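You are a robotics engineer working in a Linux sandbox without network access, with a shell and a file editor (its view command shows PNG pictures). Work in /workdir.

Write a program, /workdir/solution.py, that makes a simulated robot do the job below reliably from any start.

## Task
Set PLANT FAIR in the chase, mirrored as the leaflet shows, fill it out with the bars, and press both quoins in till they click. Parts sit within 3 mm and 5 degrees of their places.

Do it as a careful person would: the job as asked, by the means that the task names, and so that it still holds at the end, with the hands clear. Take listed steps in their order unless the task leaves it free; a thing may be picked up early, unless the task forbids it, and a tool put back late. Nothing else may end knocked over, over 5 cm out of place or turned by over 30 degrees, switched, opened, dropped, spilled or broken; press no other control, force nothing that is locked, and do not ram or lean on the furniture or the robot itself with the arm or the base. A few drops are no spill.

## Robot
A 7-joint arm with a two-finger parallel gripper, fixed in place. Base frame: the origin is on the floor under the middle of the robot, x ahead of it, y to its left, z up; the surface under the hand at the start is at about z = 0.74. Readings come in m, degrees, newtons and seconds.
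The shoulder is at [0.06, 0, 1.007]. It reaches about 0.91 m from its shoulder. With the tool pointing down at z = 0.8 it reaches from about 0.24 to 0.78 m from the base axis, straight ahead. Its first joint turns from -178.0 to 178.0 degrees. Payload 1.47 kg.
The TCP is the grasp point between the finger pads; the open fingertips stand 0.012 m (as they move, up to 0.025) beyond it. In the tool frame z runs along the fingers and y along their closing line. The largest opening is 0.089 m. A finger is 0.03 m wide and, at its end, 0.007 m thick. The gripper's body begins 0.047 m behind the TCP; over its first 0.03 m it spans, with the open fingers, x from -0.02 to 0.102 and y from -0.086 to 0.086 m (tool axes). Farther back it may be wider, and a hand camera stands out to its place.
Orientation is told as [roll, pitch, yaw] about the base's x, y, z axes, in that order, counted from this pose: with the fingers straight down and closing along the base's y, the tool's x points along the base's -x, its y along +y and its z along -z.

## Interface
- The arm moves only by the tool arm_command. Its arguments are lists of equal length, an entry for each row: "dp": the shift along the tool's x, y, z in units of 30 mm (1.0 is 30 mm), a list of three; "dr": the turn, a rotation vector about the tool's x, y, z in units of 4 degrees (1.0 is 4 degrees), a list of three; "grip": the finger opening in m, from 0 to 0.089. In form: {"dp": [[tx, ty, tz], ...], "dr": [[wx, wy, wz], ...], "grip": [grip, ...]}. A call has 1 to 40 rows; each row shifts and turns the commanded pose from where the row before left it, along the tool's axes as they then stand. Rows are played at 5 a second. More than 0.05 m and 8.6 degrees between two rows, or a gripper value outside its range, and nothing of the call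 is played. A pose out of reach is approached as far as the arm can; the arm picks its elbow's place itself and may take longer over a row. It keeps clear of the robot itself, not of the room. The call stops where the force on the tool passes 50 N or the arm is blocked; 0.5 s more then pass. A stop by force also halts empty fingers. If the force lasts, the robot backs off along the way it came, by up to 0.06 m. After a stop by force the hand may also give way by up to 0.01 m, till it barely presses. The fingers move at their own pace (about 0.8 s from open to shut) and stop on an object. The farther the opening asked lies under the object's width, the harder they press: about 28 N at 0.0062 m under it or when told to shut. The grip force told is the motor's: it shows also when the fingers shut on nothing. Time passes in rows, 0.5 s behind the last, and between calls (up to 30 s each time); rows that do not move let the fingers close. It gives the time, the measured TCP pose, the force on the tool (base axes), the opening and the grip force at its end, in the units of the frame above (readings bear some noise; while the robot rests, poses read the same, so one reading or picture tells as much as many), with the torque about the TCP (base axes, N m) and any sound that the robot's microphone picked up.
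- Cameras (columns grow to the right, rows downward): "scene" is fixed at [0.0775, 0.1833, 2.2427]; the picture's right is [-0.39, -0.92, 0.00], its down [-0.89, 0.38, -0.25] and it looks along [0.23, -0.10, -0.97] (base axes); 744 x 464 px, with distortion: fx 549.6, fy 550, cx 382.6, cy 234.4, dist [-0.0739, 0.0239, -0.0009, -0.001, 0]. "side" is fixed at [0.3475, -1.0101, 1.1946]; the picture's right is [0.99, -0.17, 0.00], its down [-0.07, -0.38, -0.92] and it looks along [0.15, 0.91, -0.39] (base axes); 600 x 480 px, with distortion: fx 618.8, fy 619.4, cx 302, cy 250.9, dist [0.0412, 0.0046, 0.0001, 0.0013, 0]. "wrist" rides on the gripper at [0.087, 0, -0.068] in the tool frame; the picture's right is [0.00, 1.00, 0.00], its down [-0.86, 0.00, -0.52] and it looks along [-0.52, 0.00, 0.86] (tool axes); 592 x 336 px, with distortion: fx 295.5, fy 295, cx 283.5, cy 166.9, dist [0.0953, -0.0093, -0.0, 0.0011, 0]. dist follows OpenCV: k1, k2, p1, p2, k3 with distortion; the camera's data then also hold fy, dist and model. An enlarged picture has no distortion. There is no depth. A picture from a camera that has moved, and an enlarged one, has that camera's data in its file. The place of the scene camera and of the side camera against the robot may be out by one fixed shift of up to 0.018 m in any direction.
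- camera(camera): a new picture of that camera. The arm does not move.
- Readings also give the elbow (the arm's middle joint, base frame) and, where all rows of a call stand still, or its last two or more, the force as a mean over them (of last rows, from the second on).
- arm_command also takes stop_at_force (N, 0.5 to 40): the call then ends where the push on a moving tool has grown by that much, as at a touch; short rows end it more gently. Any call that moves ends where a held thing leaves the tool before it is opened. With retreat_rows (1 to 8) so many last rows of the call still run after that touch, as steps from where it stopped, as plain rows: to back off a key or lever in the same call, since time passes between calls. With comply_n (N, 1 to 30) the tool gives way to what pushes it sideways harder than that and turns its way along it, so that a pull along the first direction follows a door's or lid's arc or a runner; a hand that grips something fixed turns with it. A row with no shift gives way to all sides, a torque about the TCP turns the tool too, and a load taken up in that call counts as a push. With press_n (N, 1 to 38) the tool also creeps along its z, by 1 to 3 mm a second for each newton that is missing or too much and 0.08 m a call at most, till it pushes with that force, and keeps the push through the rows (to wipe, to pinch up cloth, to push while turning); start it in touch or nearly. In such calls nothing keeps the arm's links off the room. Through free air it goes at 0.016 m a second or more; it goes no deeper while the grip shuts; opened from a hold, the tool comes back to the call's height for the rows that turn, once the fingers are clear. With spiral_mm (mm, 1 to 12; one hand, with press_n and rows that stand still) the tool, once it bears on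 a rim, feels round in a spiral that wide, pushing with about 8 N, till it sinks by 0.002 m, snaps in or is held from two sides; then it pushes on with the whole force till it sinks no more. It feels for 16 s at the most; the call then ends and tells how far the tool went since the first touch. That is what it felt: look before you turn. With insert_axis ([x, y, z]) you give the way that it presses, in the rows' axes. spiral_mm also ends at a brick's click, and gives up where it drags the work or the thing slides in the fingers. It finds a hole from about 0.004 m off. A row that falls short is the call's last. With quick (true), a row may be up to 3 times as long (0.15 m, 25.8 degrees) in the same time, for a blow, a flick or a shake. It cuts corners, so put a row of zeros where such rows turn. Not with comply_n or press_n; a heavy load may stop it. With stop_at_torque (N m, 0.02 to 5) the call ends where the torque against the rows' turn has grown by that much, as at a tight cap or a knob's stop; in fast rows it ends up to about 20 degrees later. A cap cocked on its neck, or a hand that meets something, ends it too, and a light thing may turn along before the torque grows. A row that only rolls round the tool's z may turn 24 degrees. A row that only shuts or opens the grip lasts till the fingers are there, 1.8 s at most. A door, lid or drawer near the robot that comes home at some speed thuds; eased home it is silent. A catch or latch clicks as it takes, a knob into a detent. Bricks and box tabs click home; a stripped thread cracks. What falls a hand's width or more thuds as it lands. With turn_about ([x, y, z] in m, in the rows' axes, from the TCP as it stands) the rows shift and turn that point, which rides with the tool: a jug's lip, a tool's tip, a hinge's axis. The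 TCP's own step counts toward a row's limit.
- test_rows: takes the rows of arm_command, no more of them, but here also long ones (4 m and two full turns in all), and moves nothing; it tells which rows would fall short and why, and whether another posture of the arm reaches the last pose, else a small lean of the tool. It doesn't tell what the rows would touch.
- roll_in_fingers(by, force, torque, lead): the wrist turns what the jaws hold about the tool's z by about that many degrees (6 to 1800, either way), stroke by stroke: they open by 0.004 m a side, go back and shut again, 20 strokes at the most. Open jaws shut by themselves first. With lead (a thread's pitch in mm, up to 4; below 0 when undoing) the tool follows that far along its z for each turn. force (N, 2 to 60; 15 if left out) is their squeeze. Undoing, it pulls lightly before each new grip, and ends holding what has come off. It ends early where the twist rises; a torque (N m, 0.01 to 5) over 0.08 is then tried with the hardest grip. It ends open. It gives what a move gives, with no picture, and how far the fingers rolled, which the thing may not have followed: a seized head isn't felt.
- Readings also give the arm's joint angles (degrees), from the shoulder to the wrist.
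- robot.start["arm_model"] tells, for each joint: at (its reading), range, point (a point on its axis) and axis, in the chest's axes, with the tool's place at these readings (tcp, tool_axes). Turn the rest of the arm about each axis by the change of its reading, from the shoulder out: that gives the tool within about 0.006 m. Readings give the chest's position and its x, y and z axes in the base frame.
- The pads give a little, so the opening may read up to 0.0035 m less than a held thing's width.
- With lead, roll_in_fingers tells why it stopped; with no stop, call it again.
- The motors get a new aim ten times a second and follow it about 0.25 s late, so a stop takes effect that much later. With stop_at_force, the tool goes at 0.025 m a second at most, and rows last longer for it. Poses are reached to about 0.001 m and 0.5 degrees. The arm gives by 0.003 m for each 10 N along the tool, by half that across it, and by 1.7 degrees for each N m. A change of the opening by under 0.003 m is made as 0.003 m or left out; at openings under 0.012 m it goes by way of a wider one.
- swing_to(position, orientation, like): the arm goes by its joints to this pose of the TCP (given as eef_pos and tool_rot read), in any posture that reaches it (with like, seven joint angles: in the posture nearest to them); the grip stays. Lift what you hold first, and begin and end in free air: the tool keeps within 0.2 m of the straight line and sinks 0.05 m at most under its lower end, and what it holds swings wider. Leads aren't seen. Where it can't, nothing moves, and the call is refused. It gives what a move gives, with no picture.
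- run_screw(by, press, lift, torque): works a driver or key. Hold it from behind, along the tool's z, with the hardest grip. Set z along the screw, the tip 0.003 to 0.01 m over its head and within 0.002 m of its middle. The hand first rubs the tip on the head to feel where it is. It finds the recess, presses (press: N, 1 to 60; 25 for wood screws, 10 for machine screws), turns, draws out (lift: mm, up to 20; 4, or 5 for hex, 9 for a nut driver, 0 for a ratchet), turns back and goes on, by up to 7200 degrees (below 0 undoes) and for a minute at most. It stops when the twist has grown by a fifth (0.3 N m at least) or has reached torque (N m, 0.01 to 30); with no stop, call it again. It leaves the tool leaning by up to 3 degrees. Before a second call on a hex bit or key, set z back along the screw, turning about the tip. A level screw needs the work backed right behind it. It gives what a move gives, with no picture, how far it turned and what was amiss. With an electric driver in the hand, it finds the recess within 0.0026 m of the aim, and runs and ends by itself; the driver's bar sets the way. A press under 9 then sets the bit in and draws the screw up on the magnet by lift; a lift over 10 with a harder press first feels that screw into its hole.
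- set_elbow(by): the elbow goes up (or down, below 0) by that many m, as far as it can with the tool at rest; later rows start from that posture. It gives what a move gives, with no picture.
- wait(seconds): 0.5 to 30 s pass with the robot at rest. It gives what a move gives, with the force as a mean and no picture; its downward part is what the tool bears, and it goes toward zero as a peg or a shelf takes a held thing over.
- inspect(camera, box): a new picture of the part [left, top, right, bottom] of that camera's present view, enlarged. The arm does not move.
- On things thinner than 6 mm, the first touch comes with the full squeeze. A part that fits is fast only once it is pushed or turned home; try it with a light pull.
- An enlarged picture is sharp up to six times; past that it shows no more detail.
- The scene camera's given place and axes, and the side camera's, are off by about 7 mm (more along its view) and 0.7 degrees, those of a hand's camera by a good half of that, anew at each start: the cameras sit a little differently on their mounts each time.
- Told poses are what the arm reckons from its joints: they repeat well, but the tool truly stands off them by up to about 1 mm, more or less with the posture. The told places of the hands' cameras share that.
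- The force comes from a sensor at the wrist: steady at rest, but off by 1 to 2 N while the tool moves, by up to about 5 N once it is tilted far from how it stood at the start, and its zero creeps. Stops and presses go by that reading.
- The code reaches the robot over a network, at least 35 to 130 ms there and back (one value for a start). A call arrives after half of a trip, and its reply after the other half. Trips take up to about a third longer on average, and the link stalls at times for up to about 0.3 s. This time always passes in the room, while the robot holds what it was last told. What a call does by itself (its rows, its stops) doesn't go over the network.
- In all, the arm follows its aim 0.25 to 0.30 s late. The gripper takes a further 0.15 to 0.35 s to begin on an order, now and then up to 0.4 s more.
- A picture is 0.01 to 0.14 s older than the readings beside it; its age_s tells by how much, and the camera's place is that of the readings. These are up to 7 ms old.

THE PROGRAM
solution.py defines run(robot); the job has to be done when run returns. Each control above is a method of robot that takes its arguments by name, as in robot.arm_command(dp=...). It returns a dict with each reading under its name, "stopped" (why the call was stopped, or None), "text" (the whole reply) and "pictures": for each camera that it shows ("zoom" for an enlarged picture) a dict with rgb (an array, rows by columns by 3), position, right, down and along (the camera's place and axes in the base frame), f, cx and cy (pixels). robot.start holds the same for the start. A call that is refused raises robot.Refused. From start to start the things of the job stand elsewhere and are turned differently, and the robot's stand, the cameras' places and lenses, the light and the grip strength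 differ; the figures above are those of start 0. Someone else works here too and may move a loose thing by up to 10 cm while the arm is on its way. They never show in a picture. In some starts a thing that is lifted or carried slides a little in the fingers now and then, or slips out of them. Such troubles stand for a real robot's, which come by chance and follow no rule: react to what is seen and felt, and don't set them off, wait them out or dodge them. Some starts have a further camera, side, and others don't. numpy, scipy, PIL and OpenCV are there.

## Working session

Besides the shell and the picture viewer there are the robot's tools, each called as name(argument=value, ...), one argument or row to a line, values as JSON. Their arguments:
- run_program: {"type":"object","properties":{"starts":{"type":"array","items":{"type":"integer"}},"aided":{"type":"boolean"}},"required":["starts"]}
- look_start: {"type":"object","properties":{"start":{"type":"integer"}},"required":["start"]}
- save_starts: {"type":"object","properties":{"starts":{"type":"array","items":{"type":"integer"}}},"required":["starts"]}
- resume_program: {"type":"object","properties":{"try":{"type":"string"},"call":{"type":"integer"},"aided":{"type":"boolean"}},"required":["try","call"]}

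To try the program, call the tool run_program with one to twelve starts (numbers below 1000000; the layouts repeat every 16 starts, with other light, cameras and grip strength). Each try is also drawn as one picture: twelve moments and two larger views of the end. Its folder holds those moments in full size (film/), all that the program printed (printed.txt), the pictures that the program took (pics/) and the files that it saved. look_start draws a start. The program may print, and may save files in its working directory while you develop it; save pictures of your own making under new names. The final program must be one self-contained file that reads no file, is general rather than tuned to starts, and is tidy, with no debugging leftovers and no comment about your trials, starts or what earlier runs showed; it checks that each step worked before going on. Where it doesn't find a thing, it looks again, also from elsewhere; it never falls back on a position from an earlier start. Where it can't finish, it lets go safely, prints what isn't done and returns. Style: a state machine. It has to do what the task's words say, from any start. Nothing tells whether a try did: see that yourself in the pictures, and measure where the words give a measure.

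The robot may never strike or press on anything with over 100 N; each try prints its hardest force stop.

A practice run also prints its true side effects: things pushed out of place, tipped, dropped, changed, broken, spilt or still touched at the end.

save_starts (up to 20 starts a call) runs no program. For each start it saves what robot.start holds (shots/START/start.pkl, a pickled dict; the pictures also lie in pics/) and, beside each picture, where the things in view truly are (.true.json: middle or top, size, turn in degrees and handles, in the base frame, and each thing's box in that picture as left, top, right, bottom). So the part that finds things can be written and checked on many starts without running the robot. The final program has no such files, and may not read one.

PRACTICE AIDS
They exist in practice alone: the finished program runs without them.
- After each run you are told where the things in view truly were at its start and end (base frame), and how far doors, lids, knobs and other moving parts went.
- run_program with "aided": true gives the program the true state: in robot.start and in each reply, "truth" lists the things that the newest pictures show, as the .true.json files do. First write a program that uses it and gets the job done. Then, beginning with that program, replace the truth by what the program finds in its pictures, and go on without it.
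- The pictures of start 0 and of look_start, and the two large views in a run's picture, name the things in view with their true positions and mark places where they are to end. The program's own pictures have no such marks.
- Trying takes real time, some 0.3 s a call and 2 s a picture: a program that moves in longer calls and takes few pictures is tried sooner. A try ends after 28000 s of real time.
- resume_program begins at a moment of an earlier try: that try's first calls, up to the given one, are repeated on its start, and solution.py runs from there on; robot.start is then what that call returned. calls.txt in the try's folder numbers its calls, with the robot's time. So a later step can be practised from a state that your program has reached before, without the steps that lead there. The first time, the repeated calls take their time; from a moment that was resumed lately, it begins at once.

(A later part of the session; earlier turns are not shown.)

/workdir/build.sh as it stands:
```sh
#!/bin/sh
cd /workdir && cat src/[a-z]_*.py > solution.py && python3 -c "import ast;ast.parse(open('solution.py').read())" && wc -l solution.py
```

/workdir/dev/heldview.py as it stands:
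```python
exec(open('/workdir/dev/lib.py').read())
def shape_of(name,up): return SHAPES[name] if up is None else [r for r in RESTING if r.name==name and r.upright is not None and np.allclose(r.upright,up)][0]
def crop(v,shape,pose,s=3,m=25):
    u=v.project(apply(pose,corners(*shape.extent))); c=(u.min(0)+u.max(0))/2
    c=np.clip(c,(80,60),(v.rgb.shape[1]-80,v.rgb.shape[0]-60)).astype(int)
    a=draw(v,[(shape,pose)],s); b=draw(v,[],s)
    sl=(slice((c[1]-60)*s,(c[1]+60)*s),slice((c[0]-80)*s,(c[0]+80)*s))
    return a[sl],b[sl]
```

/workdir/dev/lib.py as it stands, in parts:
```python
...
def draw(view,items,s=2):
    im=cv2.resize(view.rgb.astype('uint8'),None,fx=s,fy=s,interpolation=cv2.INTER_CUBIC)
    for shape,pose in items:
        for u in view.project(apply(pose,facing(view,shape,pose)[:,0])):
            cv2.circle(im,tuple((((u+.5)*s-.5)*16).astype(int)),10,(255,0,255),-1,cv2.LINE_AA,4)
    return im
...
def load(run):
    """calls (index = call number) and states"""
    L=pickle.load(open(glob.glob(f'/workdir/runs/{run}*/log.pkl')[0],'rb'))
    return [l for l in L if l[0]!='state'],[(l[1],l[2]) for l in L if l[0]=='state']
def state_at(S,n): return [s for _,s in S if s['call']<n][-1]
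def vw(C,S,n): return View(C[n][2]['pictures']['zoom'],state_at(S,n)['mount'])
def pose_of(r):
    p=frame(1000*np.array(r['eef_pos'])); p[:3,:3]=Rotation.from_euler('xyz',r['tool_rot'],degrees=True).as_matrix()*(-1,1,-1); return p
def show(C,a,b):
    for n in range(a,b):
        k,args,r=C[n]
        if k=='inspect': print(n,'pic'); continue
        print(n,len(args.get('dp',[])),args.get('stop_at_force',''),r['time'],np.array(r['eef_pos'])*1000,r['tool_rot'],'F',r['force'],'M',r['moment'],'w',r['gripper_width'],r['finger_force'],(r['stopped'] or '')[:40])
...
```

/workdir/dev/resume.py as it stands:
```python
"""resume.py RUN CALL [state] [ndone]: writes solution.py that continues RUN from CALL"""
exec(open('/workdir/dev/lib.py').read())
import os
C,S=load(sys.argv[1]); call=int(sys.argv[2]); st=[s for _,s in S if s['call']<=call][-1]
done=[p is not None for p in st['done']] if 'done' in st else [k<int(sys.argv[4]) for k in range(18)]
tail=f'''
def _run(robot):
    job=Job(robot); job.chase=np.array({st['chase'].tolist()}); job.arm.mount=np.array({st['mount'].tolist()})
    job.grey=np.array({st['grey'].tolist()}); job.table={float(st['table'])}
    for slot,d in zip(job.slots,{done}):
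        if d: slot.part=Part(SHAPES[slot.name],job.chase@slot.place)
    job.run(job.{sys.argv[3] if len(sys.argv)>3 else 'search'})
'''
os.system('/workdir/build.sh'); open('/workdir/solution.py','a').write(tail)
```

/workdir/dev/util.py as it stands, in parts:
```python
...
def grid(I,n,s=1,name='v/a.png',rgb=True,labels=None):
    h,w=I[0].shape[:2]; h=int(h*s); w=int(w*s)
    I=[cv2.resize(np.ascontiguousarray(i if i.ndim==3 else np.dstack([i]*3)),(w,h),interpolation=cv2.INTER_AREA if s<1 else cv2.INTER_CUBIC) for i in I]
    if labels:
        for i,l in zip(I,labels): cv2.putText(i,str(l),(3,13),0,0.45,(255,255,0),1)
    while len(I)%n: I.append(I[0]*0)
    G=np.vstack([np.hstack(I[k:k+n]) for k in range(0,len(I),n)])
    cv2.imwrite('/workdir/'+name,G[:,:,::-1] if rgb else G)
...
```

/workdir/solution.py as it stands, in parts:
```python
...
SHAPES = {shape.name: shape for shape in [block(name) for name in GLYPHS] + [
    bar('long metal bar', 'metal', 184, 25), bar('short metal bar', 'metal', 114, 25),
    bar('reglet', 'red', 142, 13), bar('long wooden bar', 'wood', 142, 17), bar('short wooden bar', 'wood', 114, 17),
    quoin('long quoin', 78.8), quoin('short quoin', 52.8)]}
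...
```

View /workdir/v/a.png

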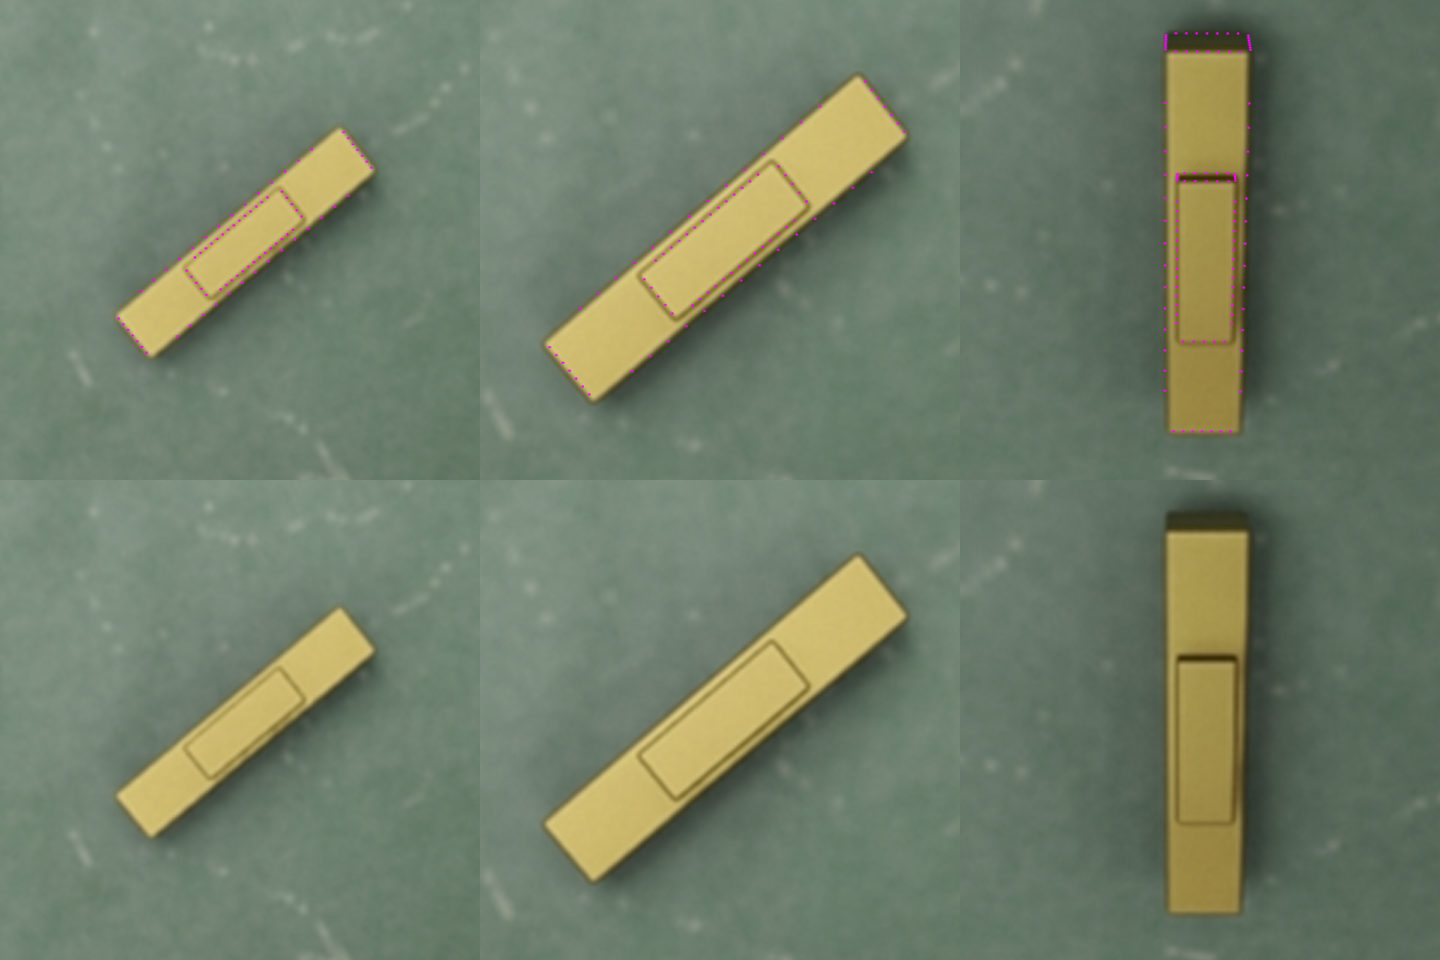

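View /workdir/v/b.png

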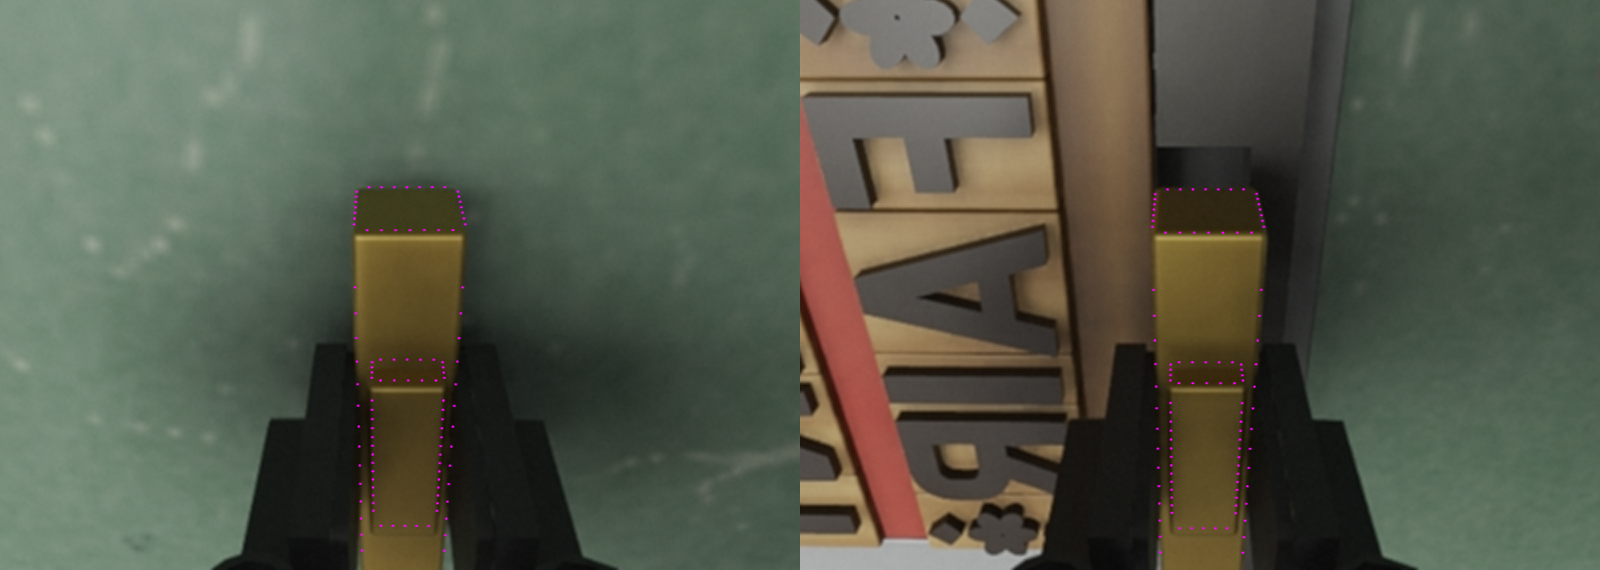

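```bash
cd /workdir
python3 - <<'E'
exec(open('/workdir/dev/heldview.py').read())
C,S=load('013')
a=[st['call'] for n,st in S if n=='carry' and st['slot']=='long wooden bar'][0]
show(C,a-1,a+12)
print(C[a+7][2]['text'][-250:])
J=[]; sh=SHAPES['long wooden bar']
for n in range(a,a+4):
    if C[n][0]=='inspect':
        st=state_at(S,a+1); v=vw(C,S,n); held=st['held']
        J.append(draw(v,[(sh,pose_of(C[n-1][2])@held)],2)[:,200:1000])
grid(J,2,1,name='v/b.png')
E
```

```text
372 5  613.8 [ 554.2 -408.8  774.8] [0.0, 0.1, 75.5] F [0.5, 0.4, -0.2] M [-0.07, 0.08, 0.01] w 0.0167 27.8 
373 pic
374 4  615.3 [ 553.5 -408.8  816.9] [0.1, 0.0, 75.5] F [0.3, -0.1, -0.6] M [0.0, 0.06, 0.01] w 0.0167 27.7 
375 23  620.5 [544.  -15.4 816.5] [0.0, 0.0, 89.6] F [0.2, -0.2, -0.5] M [0.03, 0.04, 0.01] w 0.0167 28.0 
376 pic
377 3  621.8 [541.2 -15.1 808.3] [0.0, 0.0, 90.1] F [0.5, 0.1, -0.6] M [-0.03, 0.07, 0.01] w 0.0167 28.4 
378 5 3 623.4 [541.6 -15.8 801.8] [0.0, 0.1, 90.1] F [0.4, 0.0, -0.6] M [0.0, 0.07, 0.01] w 0.0167 28.2 
379 6 5 625.2 [545.3 -13.1 801.5] [0.0, 0.1, 90.1] F [-0.3, 0.0, -0.1] M [-0.03, -0.02, 0.0] w 0.0167 28.0 
380 6 3 626.5 [544.7 -13.4 801.3] [0.1, 0.0, 90.1] F [-0.8, 0.3, -0.5] M [-0.04, 0.05, -0.03] w 0.0167 27.9 stopped in row 4: the force on the tool 
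381 5  628.4 [544.8 -13.4 801.3] [0.1, 0.0, 90.1] F [-0.2, 0.1, -0.1] M [-0.03, -0.02, 0.01] w 0.022 0.0 
382 3  629.6 [544.6 -13.1 836.7] [0.0, 0.0, 90.0] F [-0.2, 0.6, -0.4] M [-0.11, -0.03, 0.0] w 0.022 0.0 
383 6  631.4 [544.5 -37.7 987. ] [0.0, 0.0, 90.1] F [-0.1, 0.2, -0.5] M [-0.04, -0.01, 0.01] w 0.0889 0.0 
384 pic
t position: [0.0001, -0.0003, 1.0068]
chest axes: [[1.0, 0.0, 0.0], [0.0, 1.0, 0.0], [0.0, 0.0, 1.0]]
stopped in row 4: the force on the tool changed by as much as was asked; the commanded pose now lies on the row's line, as far along as the tool got
```

View /workdir/v/b.png

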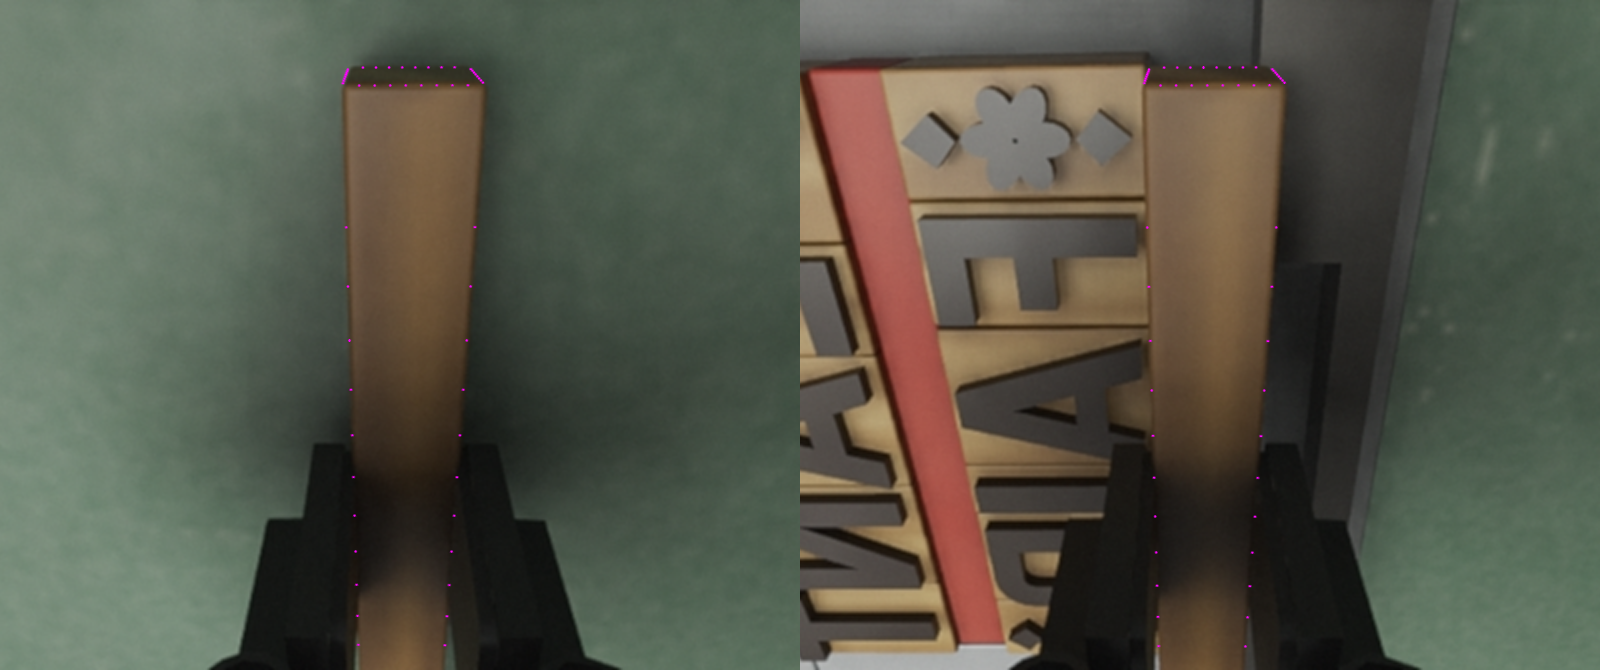

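```bash
cd /workdir && cat build.sh && wc -l src/*.py && cat src/a_head.py src/b_shapes.py
```

```text
#!/bin/sh
cd /workdir && cat src/[a-z]_*.py > solution.py && python3 -c "import ast;ast.parse(open('solution.py').read())" && wc -l solution.py
   63 src/a_head.py
  144 src/b_shapes.py
  335 src/c_vision.py
  147 src/d_arm.py
  176 src/e_plan.py
  344 src/f_job.py
   30 src/z_dev.py
 1239 total
"""Sets the forme PLANT FAIR in the chase and locks it up with the two quoins.

Lengths are in mm and angles in degrees; a pose is a 4 x 4 matrix in the robot's base frame.
"""
import itertools
from dataclasses import dataclass, replace

import cv2
import numpy as np
from scipy.optimize import least_squares
from scipy.spatial.transform import Rotation


# ---------------------------------------------------------------------------------- geometry

def frame(shift=(0, 0, 0), turn=(0, 0, 0)):
    """The pose with this shift and this rotation vector."""
    pose = np.eye(4)
    pose[:3, :3] = cv2.Rodrigues(np.radians(np.array(turn, float)))[0]
    pose[:3, 3] = shift
    return pose


def flat(x, y, z=0.0, yaw=0.0):
    return frame((x, y, z), (0, 0, yaw))


def inverse(pose):
    return np.linalg.inv(pose)


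def apply(pose, points):
    return np.asarray(points, float) @ pose[:3, :3].T + pose[:3, 3]


def turn_of(pose):
    return Rotation.from_matrix(pose[:3, :3]).as_rotvec(degrees=True)


def angle_of(vector):
    return np.degrees(np.arctan2(vector[1], vector[0]))


def yaw_of(pose):
    return angle_of(pose[:2, 0])


def heading(angle):
    return np.array([np.cos(np.radians(angle)), np.sin(np.radians(angle)), 0.0])


def wrap(angle, period=360):
    return (angle + period / 2) % period - period / 2


def rectangle(x0, x1, y0, y1):
    return np.array([(x0, y0), (x1, y0), (x1, y1), (x0, y1)], float)


def corners(low, high):
    return np.array(list(itertools.product(*zip(low, high))), float)


# ------------------------------------------------------------------------------------ shapes

UP = np.array([0.0, 0.0, 1.0])


def rim(outline, z, upper, spacing):
    """Edge samples along an outline that has the material on its left.

    A sample holds a point, the edge's direction and the normals of the faces that show it.
    """
    samples = []
    for a, b in zip(outline, np.roll(outline, -1, axis=0)):
        length = np.linalg.norm(b - a)
        along = np.append(b - a, 0) / length
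        out = np.cross(along, UP)
        count = int(np.clip(length / spacing, 1, 14))
        for t in (np.arange(count) + 1) / (count + 1):
            samples.append([np.append(a + t * (b - a), z), along, out, UP if upper else out])
    return np.array(samples)


def box_edges(low, high):
    samples = []
    for along, u, v in ((0, 1, 2), (1, 2, 0), (2, 0, 1)):
        count = int(np.clip((high[along] - low[along]) / 2, 4, 14))
        for su, sv, t in itertools.product((0, 1), (0, 1), np.linspace(0.12, 0.88, count)):
            share = np.empty(3)
            share[[along, u, v]] = t, su, sv
            axes = np.eye(3)
            samples.append([low + share * (high - low), axes[along], axes[u] * (2 * su - 1), axes[v] * (2 * sv - 1)])
    return np.array(samples)


def outlines(*texts):
    return [np.array(text.split(), float).reshape(-1, 2) for text in texts]


def flower():
    petal = ((-30, 5.6), (-17, 7.5), (-7, 8.8), (7, 8.8), (17, 7.5))
    bloom = np.array([r * heading(30 + 60 * k + a)[:2] for k in range(6) for a, r in petal])
    diamond = np.array([(4.1, 0), (0, 4.5), (-4.1, 0), (0, -4.5)])
    return [bloom, diamond + (0, 13.95), diamond - (0, 13.95)]


# The mirrored faces of the type, upright, as (right, up); counters run clockwise.
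GLYPHS = {
    'T': outlines('-11.6 18.6 -11.6 11.4 -3.4 11.4 -3.4 -18.6 3.4 -18.6 3.4 11.4 11.6 11.4 11.6 18.6'),
    'N': outlines('-13.5 18.6 -13.5 -18.6 -5.6 -18.6 6.7 5.3 6.7 -18.6 13.5 -18.6 13.5 18.6 5.6 18.6 '
                  '-6.7 -5.3 -6.7 18.6'),
    'A': outlines('-4.2 18.6 -14.5 -18.6 -7.3 -18.6 -5.2 -11.4 5.2 -11.4 7.3 -18.6 14.5 -18.6 4.2 18.6',
                  '0 7.3 3.5 -5.1 -3.5 -5.1'),
    'L': outlines('9.5 18.6 2.7 18.6 2.7 -11.6 -9.5 -11.6 -9.5 -18.6 9.5 -18.6'),
    'P': outlines('12 18.6 -2 18.6 -7.5 16.8 -11 12.6 -12 7 -11 1.4 -7.5 -2.8 -2 -4.5 5.2 -4.5 5.2 -18.6 12 -18.6',
                  '5.2 11.7 5.2 2.4 -2.6 2.4 -5.2 5 -5.2 9.1 -2.6 11.7'),
    'R': outlines('12.6 18.6 -2.5 18.6 -8.2 16.8 -11.6 12.6 -12.6 7 -11.7 1.6 -9 -2.4 -5.3 -4.4 -12.3 -18.6 '
                  '-5.1 -18.6 2.1 -4.5 5.6 -4.5 5.6 -18.6 12.6 -18.6',
                  '5.6 11.8 5.6 2.4 -3.2 2.4 -5.8 5 -5.8 9.2 -3.2 11.8'),
    'I': outlines('-3.7 18.6 -3.7 -18.6 3.7 -18.6 3.7 18.6'),
    'F': outlines('10.1 18.6 -10.1 18.6 -10.1 11.6 3.2 11.6 3.2 3.2 -6.9 3.2 -6.9 -3.7 3.2 -3.7 3.2 -18.6 10.1 -18.6'),
    'E': outlines('10.5 18.6 -10.5 18.6 -10.5 11.6 3.6 11.6 3.6 3.4 -7.3 3.4 -7.3 -3.4 3.6 -3.4 3.6 -11.6 '
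                  '-10.5 -11.6 -10.5 -18.6 10.5 -18.6'),
    'flower': flower(),
}
TYPE_WIDTHS = {'T': 27, 'N': 31, 'A': 33, 'L': 23, 'P': 28, 'R': 29, 'I': 14, 'F': 24, 'E': 25, 'flower': 21}
TYPE_LENGTH, TYPE_BODY, TYPE_HIGH = 42, 20.0, 23.3
BAR_HIGH = 16.8
PLAY = 0.4          # a part is this much smaller than its cell in the forme


@dataclass(eq=False)
class Shape:
    """A part as it rests: z points up from the middle of its foot."""
    name: str
    colour: str
    boxes: np.ndarray           # lowest and highest corner of the body, which the fingers hold, and of what is on it
    edges: np.ndarray
    solid: int = 1              # so many of the boxes hide what is behind them
    two_way: bool = True        # the same after half a turn
    upright: np.ndarray = None  # the next quarter turn toward its foot, if it has fallen over

    def __post_init__(self):
        self.size, self.middle = np.ptp(self.boxes[0], axis=0), self.boxes[0].mean(axis=0)
        self.extent = np.array([self.boxes[:, 0].min(axis=0), self.boxes[:, 1].max(axis=0)])

    def toppled(self, turn):
        """The same part after this turn off its foot."""
        pose = frame(turn=turn)
        pose[:3, 3] = -apply(pose, self.middle) * (1, 1, 0) - apply(pose, self.extent)[:, 2].min() * UP
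        edges = self.edges @ pose[:3, :3].T
        edges[:, 0] += pose[:3, 3]
        return replace(self, boxes=np.sort(apply(pose, self.boxes), axis=1), edges=edges, two_way=False,
                       upright=-90 * np.sign(turn))

    def from_above(self):
        """Only what shows of it between its neighbours in the chase."""
        return replace(self, edges=self.edges[self.edges[:, 0, 2] > self.size[2] - 0.1])


def box(length, width, z0, z1):
    return np.array([(-length / 2, -width / 2, z0), (length / 2, width / 2, z1)])


def block(name):
    length, width = TYPE_LENGTH - PLAY, TYPE_WIDTHS[name] - PLAY
    body, relief = box(length, width, 0, TYPE_BODY), box(length - 4.4, width - 4, TYPE_BODY, TYPE_HIGH)
    edges = [rim(outline[:, ::-1] * (1, -1), z, z == TYPE_HIGH, 2.5) for outline in GLYPHS[name] for z in relief[:, 2]]
    return Shape(name, 'wood', np.array([body, relief]), np.concatenate([box_edges(*body)] + edges),
                 two_way=name in ('N', 'I', 'flower'))


def bar(name, colour, length, width):
    body = box(length - PLAY, width - PLAY, 0, BAR_HIGH)
    return Shape(name, colour, body[None], box_edges(*body))


def quoin(name, length):
    boxes = np.array([box(length, 15.8, 0, 14.8), box(33, 11, 14.8, 19.8)])
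    return Shape(name, 'brass', boxes, np.concatenate([box_edges(*each) for each in boxes]), solid=2)


SHAPES = {shape.name: shape for shape in [block(name) for name in GLYPHS] + [
    bar('long metal bar', 'metal', 184, 25), bar('short metal bar', 'metal', 114, 25),
    bar('reglet', 'red', 142, 13), bar('long wooden bar', 'wood', 142, 17), bar('short wooden bar', 'wood', 114, 17),
    quoin('long quoin', 78.8), quoin('short quoin', 52.8)]}

RESTING = list(SHAPES.values()) + [SHAPES[name].toppled((turn, 0, 0)) for turn in (90, 180)
                                   for name in ('long quoin', 'short quoin')]

# The chase: x points to its head and y to its left, from the middle of its bed.
HEAD, SIDE, WALL, NOTCH, FOOT_NOTCH, SIDE_NOTCH = 70.15, 92.63, 26.05, 17.0, 40.4, 27.4
BED_HIGH, WALL_HIGH = 8.1, 16.1
OPENING = np.array([
    (HEAD, SIDE), (HEAD, -SIDE), (SIDE_NOTCH, -SIDE), (SIDE_NOTCH, -SIDE - NOTCH), (-SIDE_NOTCH, -SIDE - NOTCH),
    (-SIDE_NOTCH, -SIDE), (-HEAD, -SIDE), (-HEAD, -FOOT_NOTCH), (-HEAD - NOTCH, -FOOT_NOTCH),
    (-HEAD - NOTCH, FOOT_NOTCH), (-HEAD, FOOT_NOTCH), (-HEAD, SIDE)])
OUTSIDE = rectangle(-HEAD - WALL, HEAD + WALL, -SIDE - WALL, SIDE + WALL)
PLATE, CLAMPS = rectangle(-105, 105, -131, 131), rectangle(-12, 12, -152, 152)
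LABEL = rectangle(76.2, 90.6, -25.15, 25.15)
CHASE = Shape('chase', 'metal', box(2 * HEAD, 2 * SIDE, -BED_HIGH, 0)[None], solid=0, edges=np.concatenate(
    [rim(outline, z, z > 0, 5) for outline in (OPENING, OUTSIDE) for z in (0, WALL_HIGH)]
    + [rim(LABEL, WALL_HIGH, True, 3)]))
LEAFLET_SLOPE = 1.75
```

```bash
cd /workdir && cat src/c_vision.py
```

```text
# ------------------------------------------------------------------------------------ vision

class View:
    """One picture of the wrist camera; mount corrects the camera's told pose."""

    def __init__(self, picture, mount):
        self.rgb = picture['rgb'].astype(np.float32)
        self.focal, self.centre = picture['f'], np.array([picture['cx'], picture['cy']])
        self.told = frame(1000 * np.array(picture['position']))
        self.told[:3, :3] = Rotation.from_matrix(
            np.column_stack([picture['right'], picture['down'], picture['along']])).as_matrix()
        self.pose = self.told @ mount
        smooth = 130 * np.log(cv2.GaussianBlur(self.rgb, (0, 0), 0.7) + 15)
        self.slopes = [cv2.Sobel(smooth, -1, dx, 1 - dx, scale=1 / 8) for dx in (1, 0)]

    def project(self, points, pose=None):
        seen = apply(inverse(self.pose if pose is None else pose), points)
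        return self.centre + self.focal * seen[..., :2] / np.maximum(seen[..., 2:], 1)

    def shows(self, pixels, margin=2):
        return np.all((pixels >= margin) & (pixels < np.array(self.rgb.shape[1::-1]) - 1 - margin), axis=-1)

    def colours(self, points):
        return sample(self.rgb, self.project(points))

    def edge_profiles(self, pixels, normals, steps):
        """How surely an edge crosses each normal at each of these steps along it."""
        at = pixels[:, None] + normals[:, None] * steps[:, None]
        slope = sum(sample(self.slopes[k], at, cv2.INTER_CUBIC) * normals[:, k, None, None] for k in (0, 1))
        strength = np.linalg.norm(slope, axis=-1)
        peak = (strength > np.roll(strength, 1, 1)) & (strength >= np.roll(strength, -1, 1)) & self.shows(at)
        peak[:, [0, -1]] = False
        return (peak * strength ** 2 / (strength ** 2 + 6.0 ** 2)).astype(np.float32)


def sample(image, pixels, how=cv2.INTER_LINEAR):
    return cv2.remap(image, pixels.astype(np.float32), None, how, borderMode=cv2.BORDER_REPLICATE)


def facing(view, shape, pose):
    """The edge samples that are turned to the camera, not hidden, and lie in its picture."""
    edges = shape.edges
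    sight = apply(inverse(pose), view.pose[:3, 3]) - edges[:, 0]
    sight /= np.linalg.norm(sight, axis=1, keepdims=True)
    shown = np.einsum('nkd,nd->nk', edges[:, 2:], sight).max(axis=1) > 0.1
    for low, high in shape.boxes[:shape.solid]:
        enters, leaves = np.sort([(side - edges[:, 0]) / sight for side in (low + 0.1, high - 0.1)], axis=0)
        shown &= leaves.min(axis=1) < np.maximum(enters.max(axis=1), 0)
    return edges[shown & view.shows(view.project(apply(pose, edges[:, 0])), 4)]


def across_edges(view, edges, pose):
    """Where these edge samples lie in the picture, and their normals there."""
    pixels = view.project(apply(pose, edges[:, 0]))
    normals = (view.project(apply(pose, edges[:, 0] + edges[:, 1])) - pixels) @ [[0, 1], [-1, 0]]
    return pixels, normals / np.linalg.norm(normals, axis=1, keepdims=True)


def agreement(view, shape, pose):
    """The share of a model's lengthwise or of its crosswise edges that the picture shows, whichever is less."""
    seen = facing(view, shape, pose)
    groups = [np.abs(seen[:, 1, axis]) > 0.7 for axis in (0, 1)]
    if min(map(np.sum, groups)) < 4:
        return 0.0
    near = max(1.5, 0.9 * view.focal / np.linalg.norm(view.pose[:3, 3] - pose[:3, 3]))
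    support = view.edge_profiles(*across_edges(view, seen, pose), np.linspace(-near, near, 13)).max(axis=1)
    return min(support[group].mean() for group in groups)


def fit_edges(view, shape, pose, spread):
    """Moves a model within about spread (shift and turn, in its own axes) onto the picture's edges.

    Returns the pose and the share of the model's edges that the picture shows there.
    """
    random = np.random.default_rng(0)
    spread = np.array(spread, float)
    pitch, score = 0.25, 0.0
    for scale in (1, 0.3, 0.1):
        seen = facing(view, shape, pose)
        if len(seen) < 20:
            return pose, 0.0
        pixels, normals = across_edges(view, seen, pose)
        gains = np.array([np.sum((view.project(apply(pose @ frame(d[:3], d[3:]), seen[:, 0])) - pixels) * normals, 1)
                          for d in 0.01 * scale * np.diag(spread)]) / 0.01
        half = int((2.5 * np.linalg.norm(gains, axis=0).max() + 4) / pitch)
        peaks = view.edge_profiles(pixels, normals, pitch * np.arange(-half, half + 1))
        mean, scatter = np.zeros(6), np.eye(6)
        for _ in range(8):
            tries = random.multivariate_normal(mean, scatter, 1500 if scale == 1 else 400)
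            offsets = tries @ gains
            blur = max(0.7, 0.2 * offsets.std(axis=0).mean()) / pitch
            support = np.minimum(cv2.GaussianBlur(peaks, (0, 1), blur) * blur * np.sqrt(2 * np.pi), 1)
            columns = np.clip(np.rint(offsets / pitch).astype(int) + half, 0, 2 * half)
            scores = support[np.arange(len(seen)), columns].mean(axis=1)
            best = np.argsort(scores - 0.002 * scale * np.sum(tries ** 2, axis=1))[-30:]
            mean, scatter, score = tries[best].mean(axis=0), 1.5 * np.cov(tries[best].T), scores[best].mean()
        step = mean * scale * spread
        pose = pose @ frame(step[:3], step[3:])
    return pose, score


def resect(views, chase, spread):
    """The camera's seat on the hand and the chase's pose that agree best with these views; None if one fails."""
    marks = []
    for view in views:
        pose, score = fit_edges(view, CHASE, chase, spread)
        say('  resect', score)
        if score < 0.5:
            return None
        seen = facing(view, CHASE, pose)
        marks.append((view, seen[:, 0], *across_edges(view, seen, pose)))

    def poses(x):
        return frame(x[:3], x[3:6]), chase @ flat(x[6], x[7], 0, x[8])

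    def misses(x):
        mount, pose = poses(x)
        return np.concatenate([np.sum((view.project(apply(pose, points), view.told @ mount) - pixels) * normals, axis=1)
                               for view, points, pixels, normals in marks])
    x = least_squares(misses, np.zeros(9)).x
    say('cal', x[:6], poses(x)[1][:3, 3], yaw_of(poses(x)[1]), np.std(misses(x)))
    return poses(x)


@dataclass(eq=False)
class Part:
    shape: Shape
    pose: np.ndarray

    def footprint(self, margin=0.0):
        (x0, y0, _), (x1, y1, _) = self.shape.extent + [[-margin], [margin]]
        return apply(self.pose, np.c_[rectangle(x0, x1, y0, y1), np.zeros(4)])

    def top(self):
        return apply(self.pose, corners(*self.shape.extent))[:, 2].max()

    def distance(self, point):
        return np.linalg.norm(self.pose[:2, 3] - point[:2])

    def turn_to(self, pose):
        return wrap(yaw_of(pose) - yaw_of(self.pose), 180 if self.shape.two_way else 360)


# Maps of the table have one cell for each square millimetre; rows run along x, columns along y.
MAP_CORNER, MAP_SIZE = np.array([150, -750]), (900, 1500)


def paint(image, polygon, value):
    cells = (np.asarray(polygon)[:, :2] - MAP_CORNER)[:, ::-1]
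    cv2.fillPoly(image, [np.rint(cells * 16).astype(np.int32)], value, shift=4)


def morph(mask, operation, size):
    return cv2.morphologyEx(mask.astype(np.uint8), operation, cv2.getStructuringElement(cv2.MORPH_ELLIPSE, (size, size)))


def patches(mask, least):
    """The middle, length, width and yaw of each patch in a map."""
    for contour in cv2.findContours(mask.astype(np.uint8), cv2.RETR_EXTERNAL, cv2.CHAIN_APPROX_SIMPLE)[0]:
        if cv2.contourArea(contour) >= least:
            middle, (a, b), yaw = cv2.minAreaRect(contour[:, 0, ::-1] + MAP_CORNER.astype(np.int32))
            yield (np.array(middle), a, b, yaw) if a >= b else (np.array(middle), b, a, yaw + 90)


def tint_of(rgb):
    return np.log((rgb[..., ::2] + 4) / (rgb[..., 1:2] + 4))


def colour_masks(rgb, grey):
    """Sorts pixels by colour; grey is the tint that this camera gives to a grey thing."""
    red, blue = np.moveaxis(tint_of(rgb) - grey, -1, 0)
    depth, hue = np.hypot(red, blue), np.degrees(np.arctan2(-blue, red))
    table = (red < -0.045) & (red + blue < -0.11)
    return {'table': table, 'metal': ~table & (depth < 0.1), 'red': (depth > 0.2) & (np.abs(hue) < 30),
            'wood': (depth > 0.12) & (hue >= 30) & (hue < 70), 'brass': (depth > 0.2) & (hue >= 70) & (hue < 105)}


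def silhouette_match(view, part, grey):
    """How well the part's silhouette agrees with what hides the table there."""
    drawn = np.zeros(view.rgb.shape[:2], np.uint8)
    for each in part.shape.boxes:
        hull = cv2.convexHull(np.rint(16 * view.project(apply(part.pose, corners(*each)))).astype(np.int32))
        cv2.fillConvexPoly(drawn, hull, 1, shift=4)
    near = morph(drawn, cv2.MORPH_DILATE, 17) > 0
    hidden = ~colour_masks(cv2.blur(view.rgb, (3, 3))[near], grey)['table']
    return np.sum(hidden & drawn[near]) / max(np.sum(hidden | drawn[near]), 1)


def identify(view, shapes, pose, spread, grey):
    """Which of these shapes lies at about this pose, either way round: the share of its edges seen, and the part."""
    fits = []
    for shape in shapes:
        for turn in (0,) if shape.two_way else (0, 180):
            found, score = fit_edges(view, shape, pose @ flat(0, 0, 0, turn), spread)
            fits.append((score, Part(shape, found)))
    say('    identify', [(p.shape.name[:7], p.shape.upright is None, round(s, 2), round(silhouette_match(view, p, grey), 2)) for s, p in fits]) if len(fits) > 2 else 0
    return max(fits, key=lambda fit: fit[0] + 4 * silhouette_match(view, fit[1], grey))


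def type_template(name):
    """Where the top of a block shows wood, with a rim of 2 mm around it."""
    fine, size = 4, np.array([TYPE_LENGTH, TYPE_WIDTHS[name]]) + 4
    image = np.zeros(size * fine, np.float32)
    image[2 * fine:-2 * fine, 2 * fine:-2 * fine] = 1
    cv2.fillPoly(image, [np.rint((outline * (-1, 1) + size[::-1] / 2) * fine - 0.5).astype(np.int32)
                         for outline in GLYPHS[name]], 0)
    return cv2.GaussianBlur(cv2.resize(image, tuple(size[::-1]), interpolation=cv2.INTER_AREA), (0, 0), 0.7)


TEMPLATES = {name: type_template(name) for name in GLYPHS}


def read_type(warmth, around):
    """For each letter: how well it matches in a picture of red less blue that is centred on around, and where."""
    for name, template in TEMPLATES.items():
        match = cv2.matchTemplate(warmth, template, cv2.TM_CCOEFF_NORMED)
        cell = np.unravel_index(match.argmax(), match.shape)
        yield match[cell], Part(SHAPES[name], around @ flat(*(cell - (np.array(match.shape) - 1) / 2)))


def square(half, z=0.0):
    steps = np.arange(-half, half + 1.0)
    return np.stack(np.meshgrid(steps, steps, z, indexing='ij'), axis=-1)[:, :, 0]


class Survey:
    """The table as these views show it from above, at the height of the parts' tops."""

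    def __init__(self, views, table, grey=None):
        self.views, self.table = views, table
        cells = np.moveaxis(np.indices(MAP_SIZE, np.float32), 0, -1) + MAP_CORNER
        points = np.dstack([cells, np.full(MAP_SIZE, table + TYPE_BODY)])
        self.rgb = np.zeros(MAP_SIZE + (3,), np.float32)
        nearest, layers = np.full(MAP_SIZE, np.inf), []
        for view in views:
            pixels = view.project(points)
            seen, rgb = view.shows(pixels), sample(view.rgb, pixels)
            distance = np.where(seen, np.linalg.norm(cells - view.pose[:2, 3], axis=-1), np.inf)
            self.rgb[distance < nearest] = rgb[distance < nearest]
            nearest = np.minimum(nearest, distance)
            layers.append((seen, cv2.blur(rgb, (3, 3))[seen]))
        self.seen = np.isfinite(nearest)
        self.grey = np.median(tint_of(self.rgb[self.seen]), axis=0) + 0.12 if grey is None else grey
        covered = self.seen.copy()
        for seen, rgb in layers:
            covered[seen] &= ~colour_masks(rgb, self.grey)['table']
        self.covered = morph(morph(covered, cv2.MORPH_CLOSE, 3), cv2.MORPH_OPEN, 5)

    def find_chase(self):
        """Roughly where the chase is, or None."""
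        depth = cv2.distanceTransform(morph(self.covered, cv2.MORPH_CLOSE, 7), cv2.DIST_L2, 5)
        for middle, length, width, yaw in patches(depth > 60, 4000):
            if abs(length + 120 - np.ptp(PLATE[:, 1])) < 30 and abs(width + 120 - np.ptp(PLATE[:, 0])) < 30:
                return flat(*middle, self.table + BED_HIGH, wrap(yaw + 90, 180))
        return None

    def best_view(self, part):
        def rank(view):
            whole = view.shows(view.project(apply(part.pose, corners(*part.shape.extent))), 6).mean()
            return whole, -part.distance(view.pose[:, 3])
        return max(self.views, key=rank)

    def find_parts(self, chase):
        """The parts that lie on the table."""
        free = self.covered.copy()
        for outline in (PLATE, CLAMPS):
            paint(free, apply(chase, np.c_[outline + 3 * np.sign(outline), np.zeros(4)]), 0)
        core = cv2.distanceTransform(free, cv2.DIST_L2, 5) > 40
        free &= cv2.distanceTransform(np.uint8(~core), cv2.DIST_L2, 5) > 43
        masks = colour_masks(cv2.blur(self.rgb, (3, 3)), self.grey)
        parts = []
        for find in (self.find_bars, self.find_type, self.find_bars):
            for part in find(masks, free):
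                parts.append(part)
                paint(free, part.footprint(4), 0)
        return parts

    def find_bars(self, masks, free):
        parts = []
        for colour in ('wood', 'metal', 'red', 'brass'):
            mask = morph(morph(masks[colour] & free, cv2.MORPH_CLOSE, 3), cv2.MORPH_OPEN, 7)
            for middle, length, width, yaw in patches(mask, 400):
                pose = flat(*middle, self.table, yaw)
                shapes = [shape for shape in RESTING if shape.colour == colour and shape.name not in GLYPHS
                          and abs(shape.size[0] + 3 - length) < 13 and width < 45]
                if shapes:
                    view = self.best_view(Part(shapes[0], pose))
                    score, part = identify(view, shapes, pose, (3, 3, 0, 0, 0, 2), self.grey)
                    if score > 0.55:
                        parts.append(part)
        return parts

    def find_type(self, masks, free):
        warmth = self.rgb[..., ::2] @ np.float32(np.exp(-self.grey) * (1, -1))
        matches = []
        for middle, length, _, _ in patches(morph(masks['wood'] & free, cv2.MORPH_CLOSE, 15) & free, 250):
            for yaw in range(0, 360, 5):
                around = flat(*middle, self.table, yaw)
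                cells = apply(around, square(max(length // 2 + 8, 30)))[..., :2] - MAP_CORNER
                matches += read_type(sample(warmth, cells[..., ::-1]), around)
        tried, fits, parts = [], [], []
        for match, part in sorted(matches, key=lambda found: -found[0]):
            rivals = [other for other in tried if other.distance(part.pose[:, 3]) < 15]
            if match > 0.55 and len(rivals) < 4 and not any(
                    other.shape is part.shape and abs(other.turn_to(part.pose)) < 25 for other in rivals):
                tried.append(part)
                pose, score = fit_edges(self.best_view(part), part.shape, part.pose, (1, 1, 0, 0, 0, 2))
                fits.append((match + score, Part(part.shape, pose)))
        for score, part in sorted(fits, key=lambda fit: -fit[0]):
            if score > 1.3 and all(other.distance(part.pose[:, 3]) > 15 for other in parts):
                parts.append(part)
                DEBUG.append((part.shape.name,round(float(score),2),round(float(max([m for m,p in fits if p.distance(part.pose[:,3])<15 and p is not part],default=0)),2)))
        return parts

    def fixtures(self, chase, parts):
        """A map of how high all but the parts stands over the table."""
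        rest = self.covered.copy()
        for outline in [apply(chase, np.c_[o + 8 * np.sign(o), np.zeros(4)]) for o in (PLATE, CLAMPS)] + \
                [part.footprint(12) for part in parts]:
            paint(rest, outline, 0)
        rest = morph(rest, cv2.MORPH_OPEN, 7)
        heights = np.where(rest | ~self.seen, 40, 0).astype(np.float32)
        light = self.rgb.mean(axis=-1)
        count, labels, stats, _ = cv2.connectedComponentsWithStats(rest)
        for k in range(1, count):
            card = labels == k
            if stats[k, cv2.CC_STAT_AREA] > 15000 and np.median(light[card]) > 0.9 * np.median(light[self.seen]):
                ramp = cv2.dilate(LEAFLET_SLOPE * np.cumsum(card, axis=0, dtype=np.float32), np.ones((1, 81)))
                heights = np.where(np.maximum.accumulate(card, axis=0), ramp + 10, heights)
        for outline, height in ((PLATE, BED_HIGH), (CLAMPS, BED_HIGH + WALL_HIGH),
                                (OUTSIDE, BED_HIGH + WALL_HIGH), (OPENING, BED_HIGH)):
            paint(heights, apply(chase, np.c_[outline, np.zeros(len(outline))]), height)
        return heights
```

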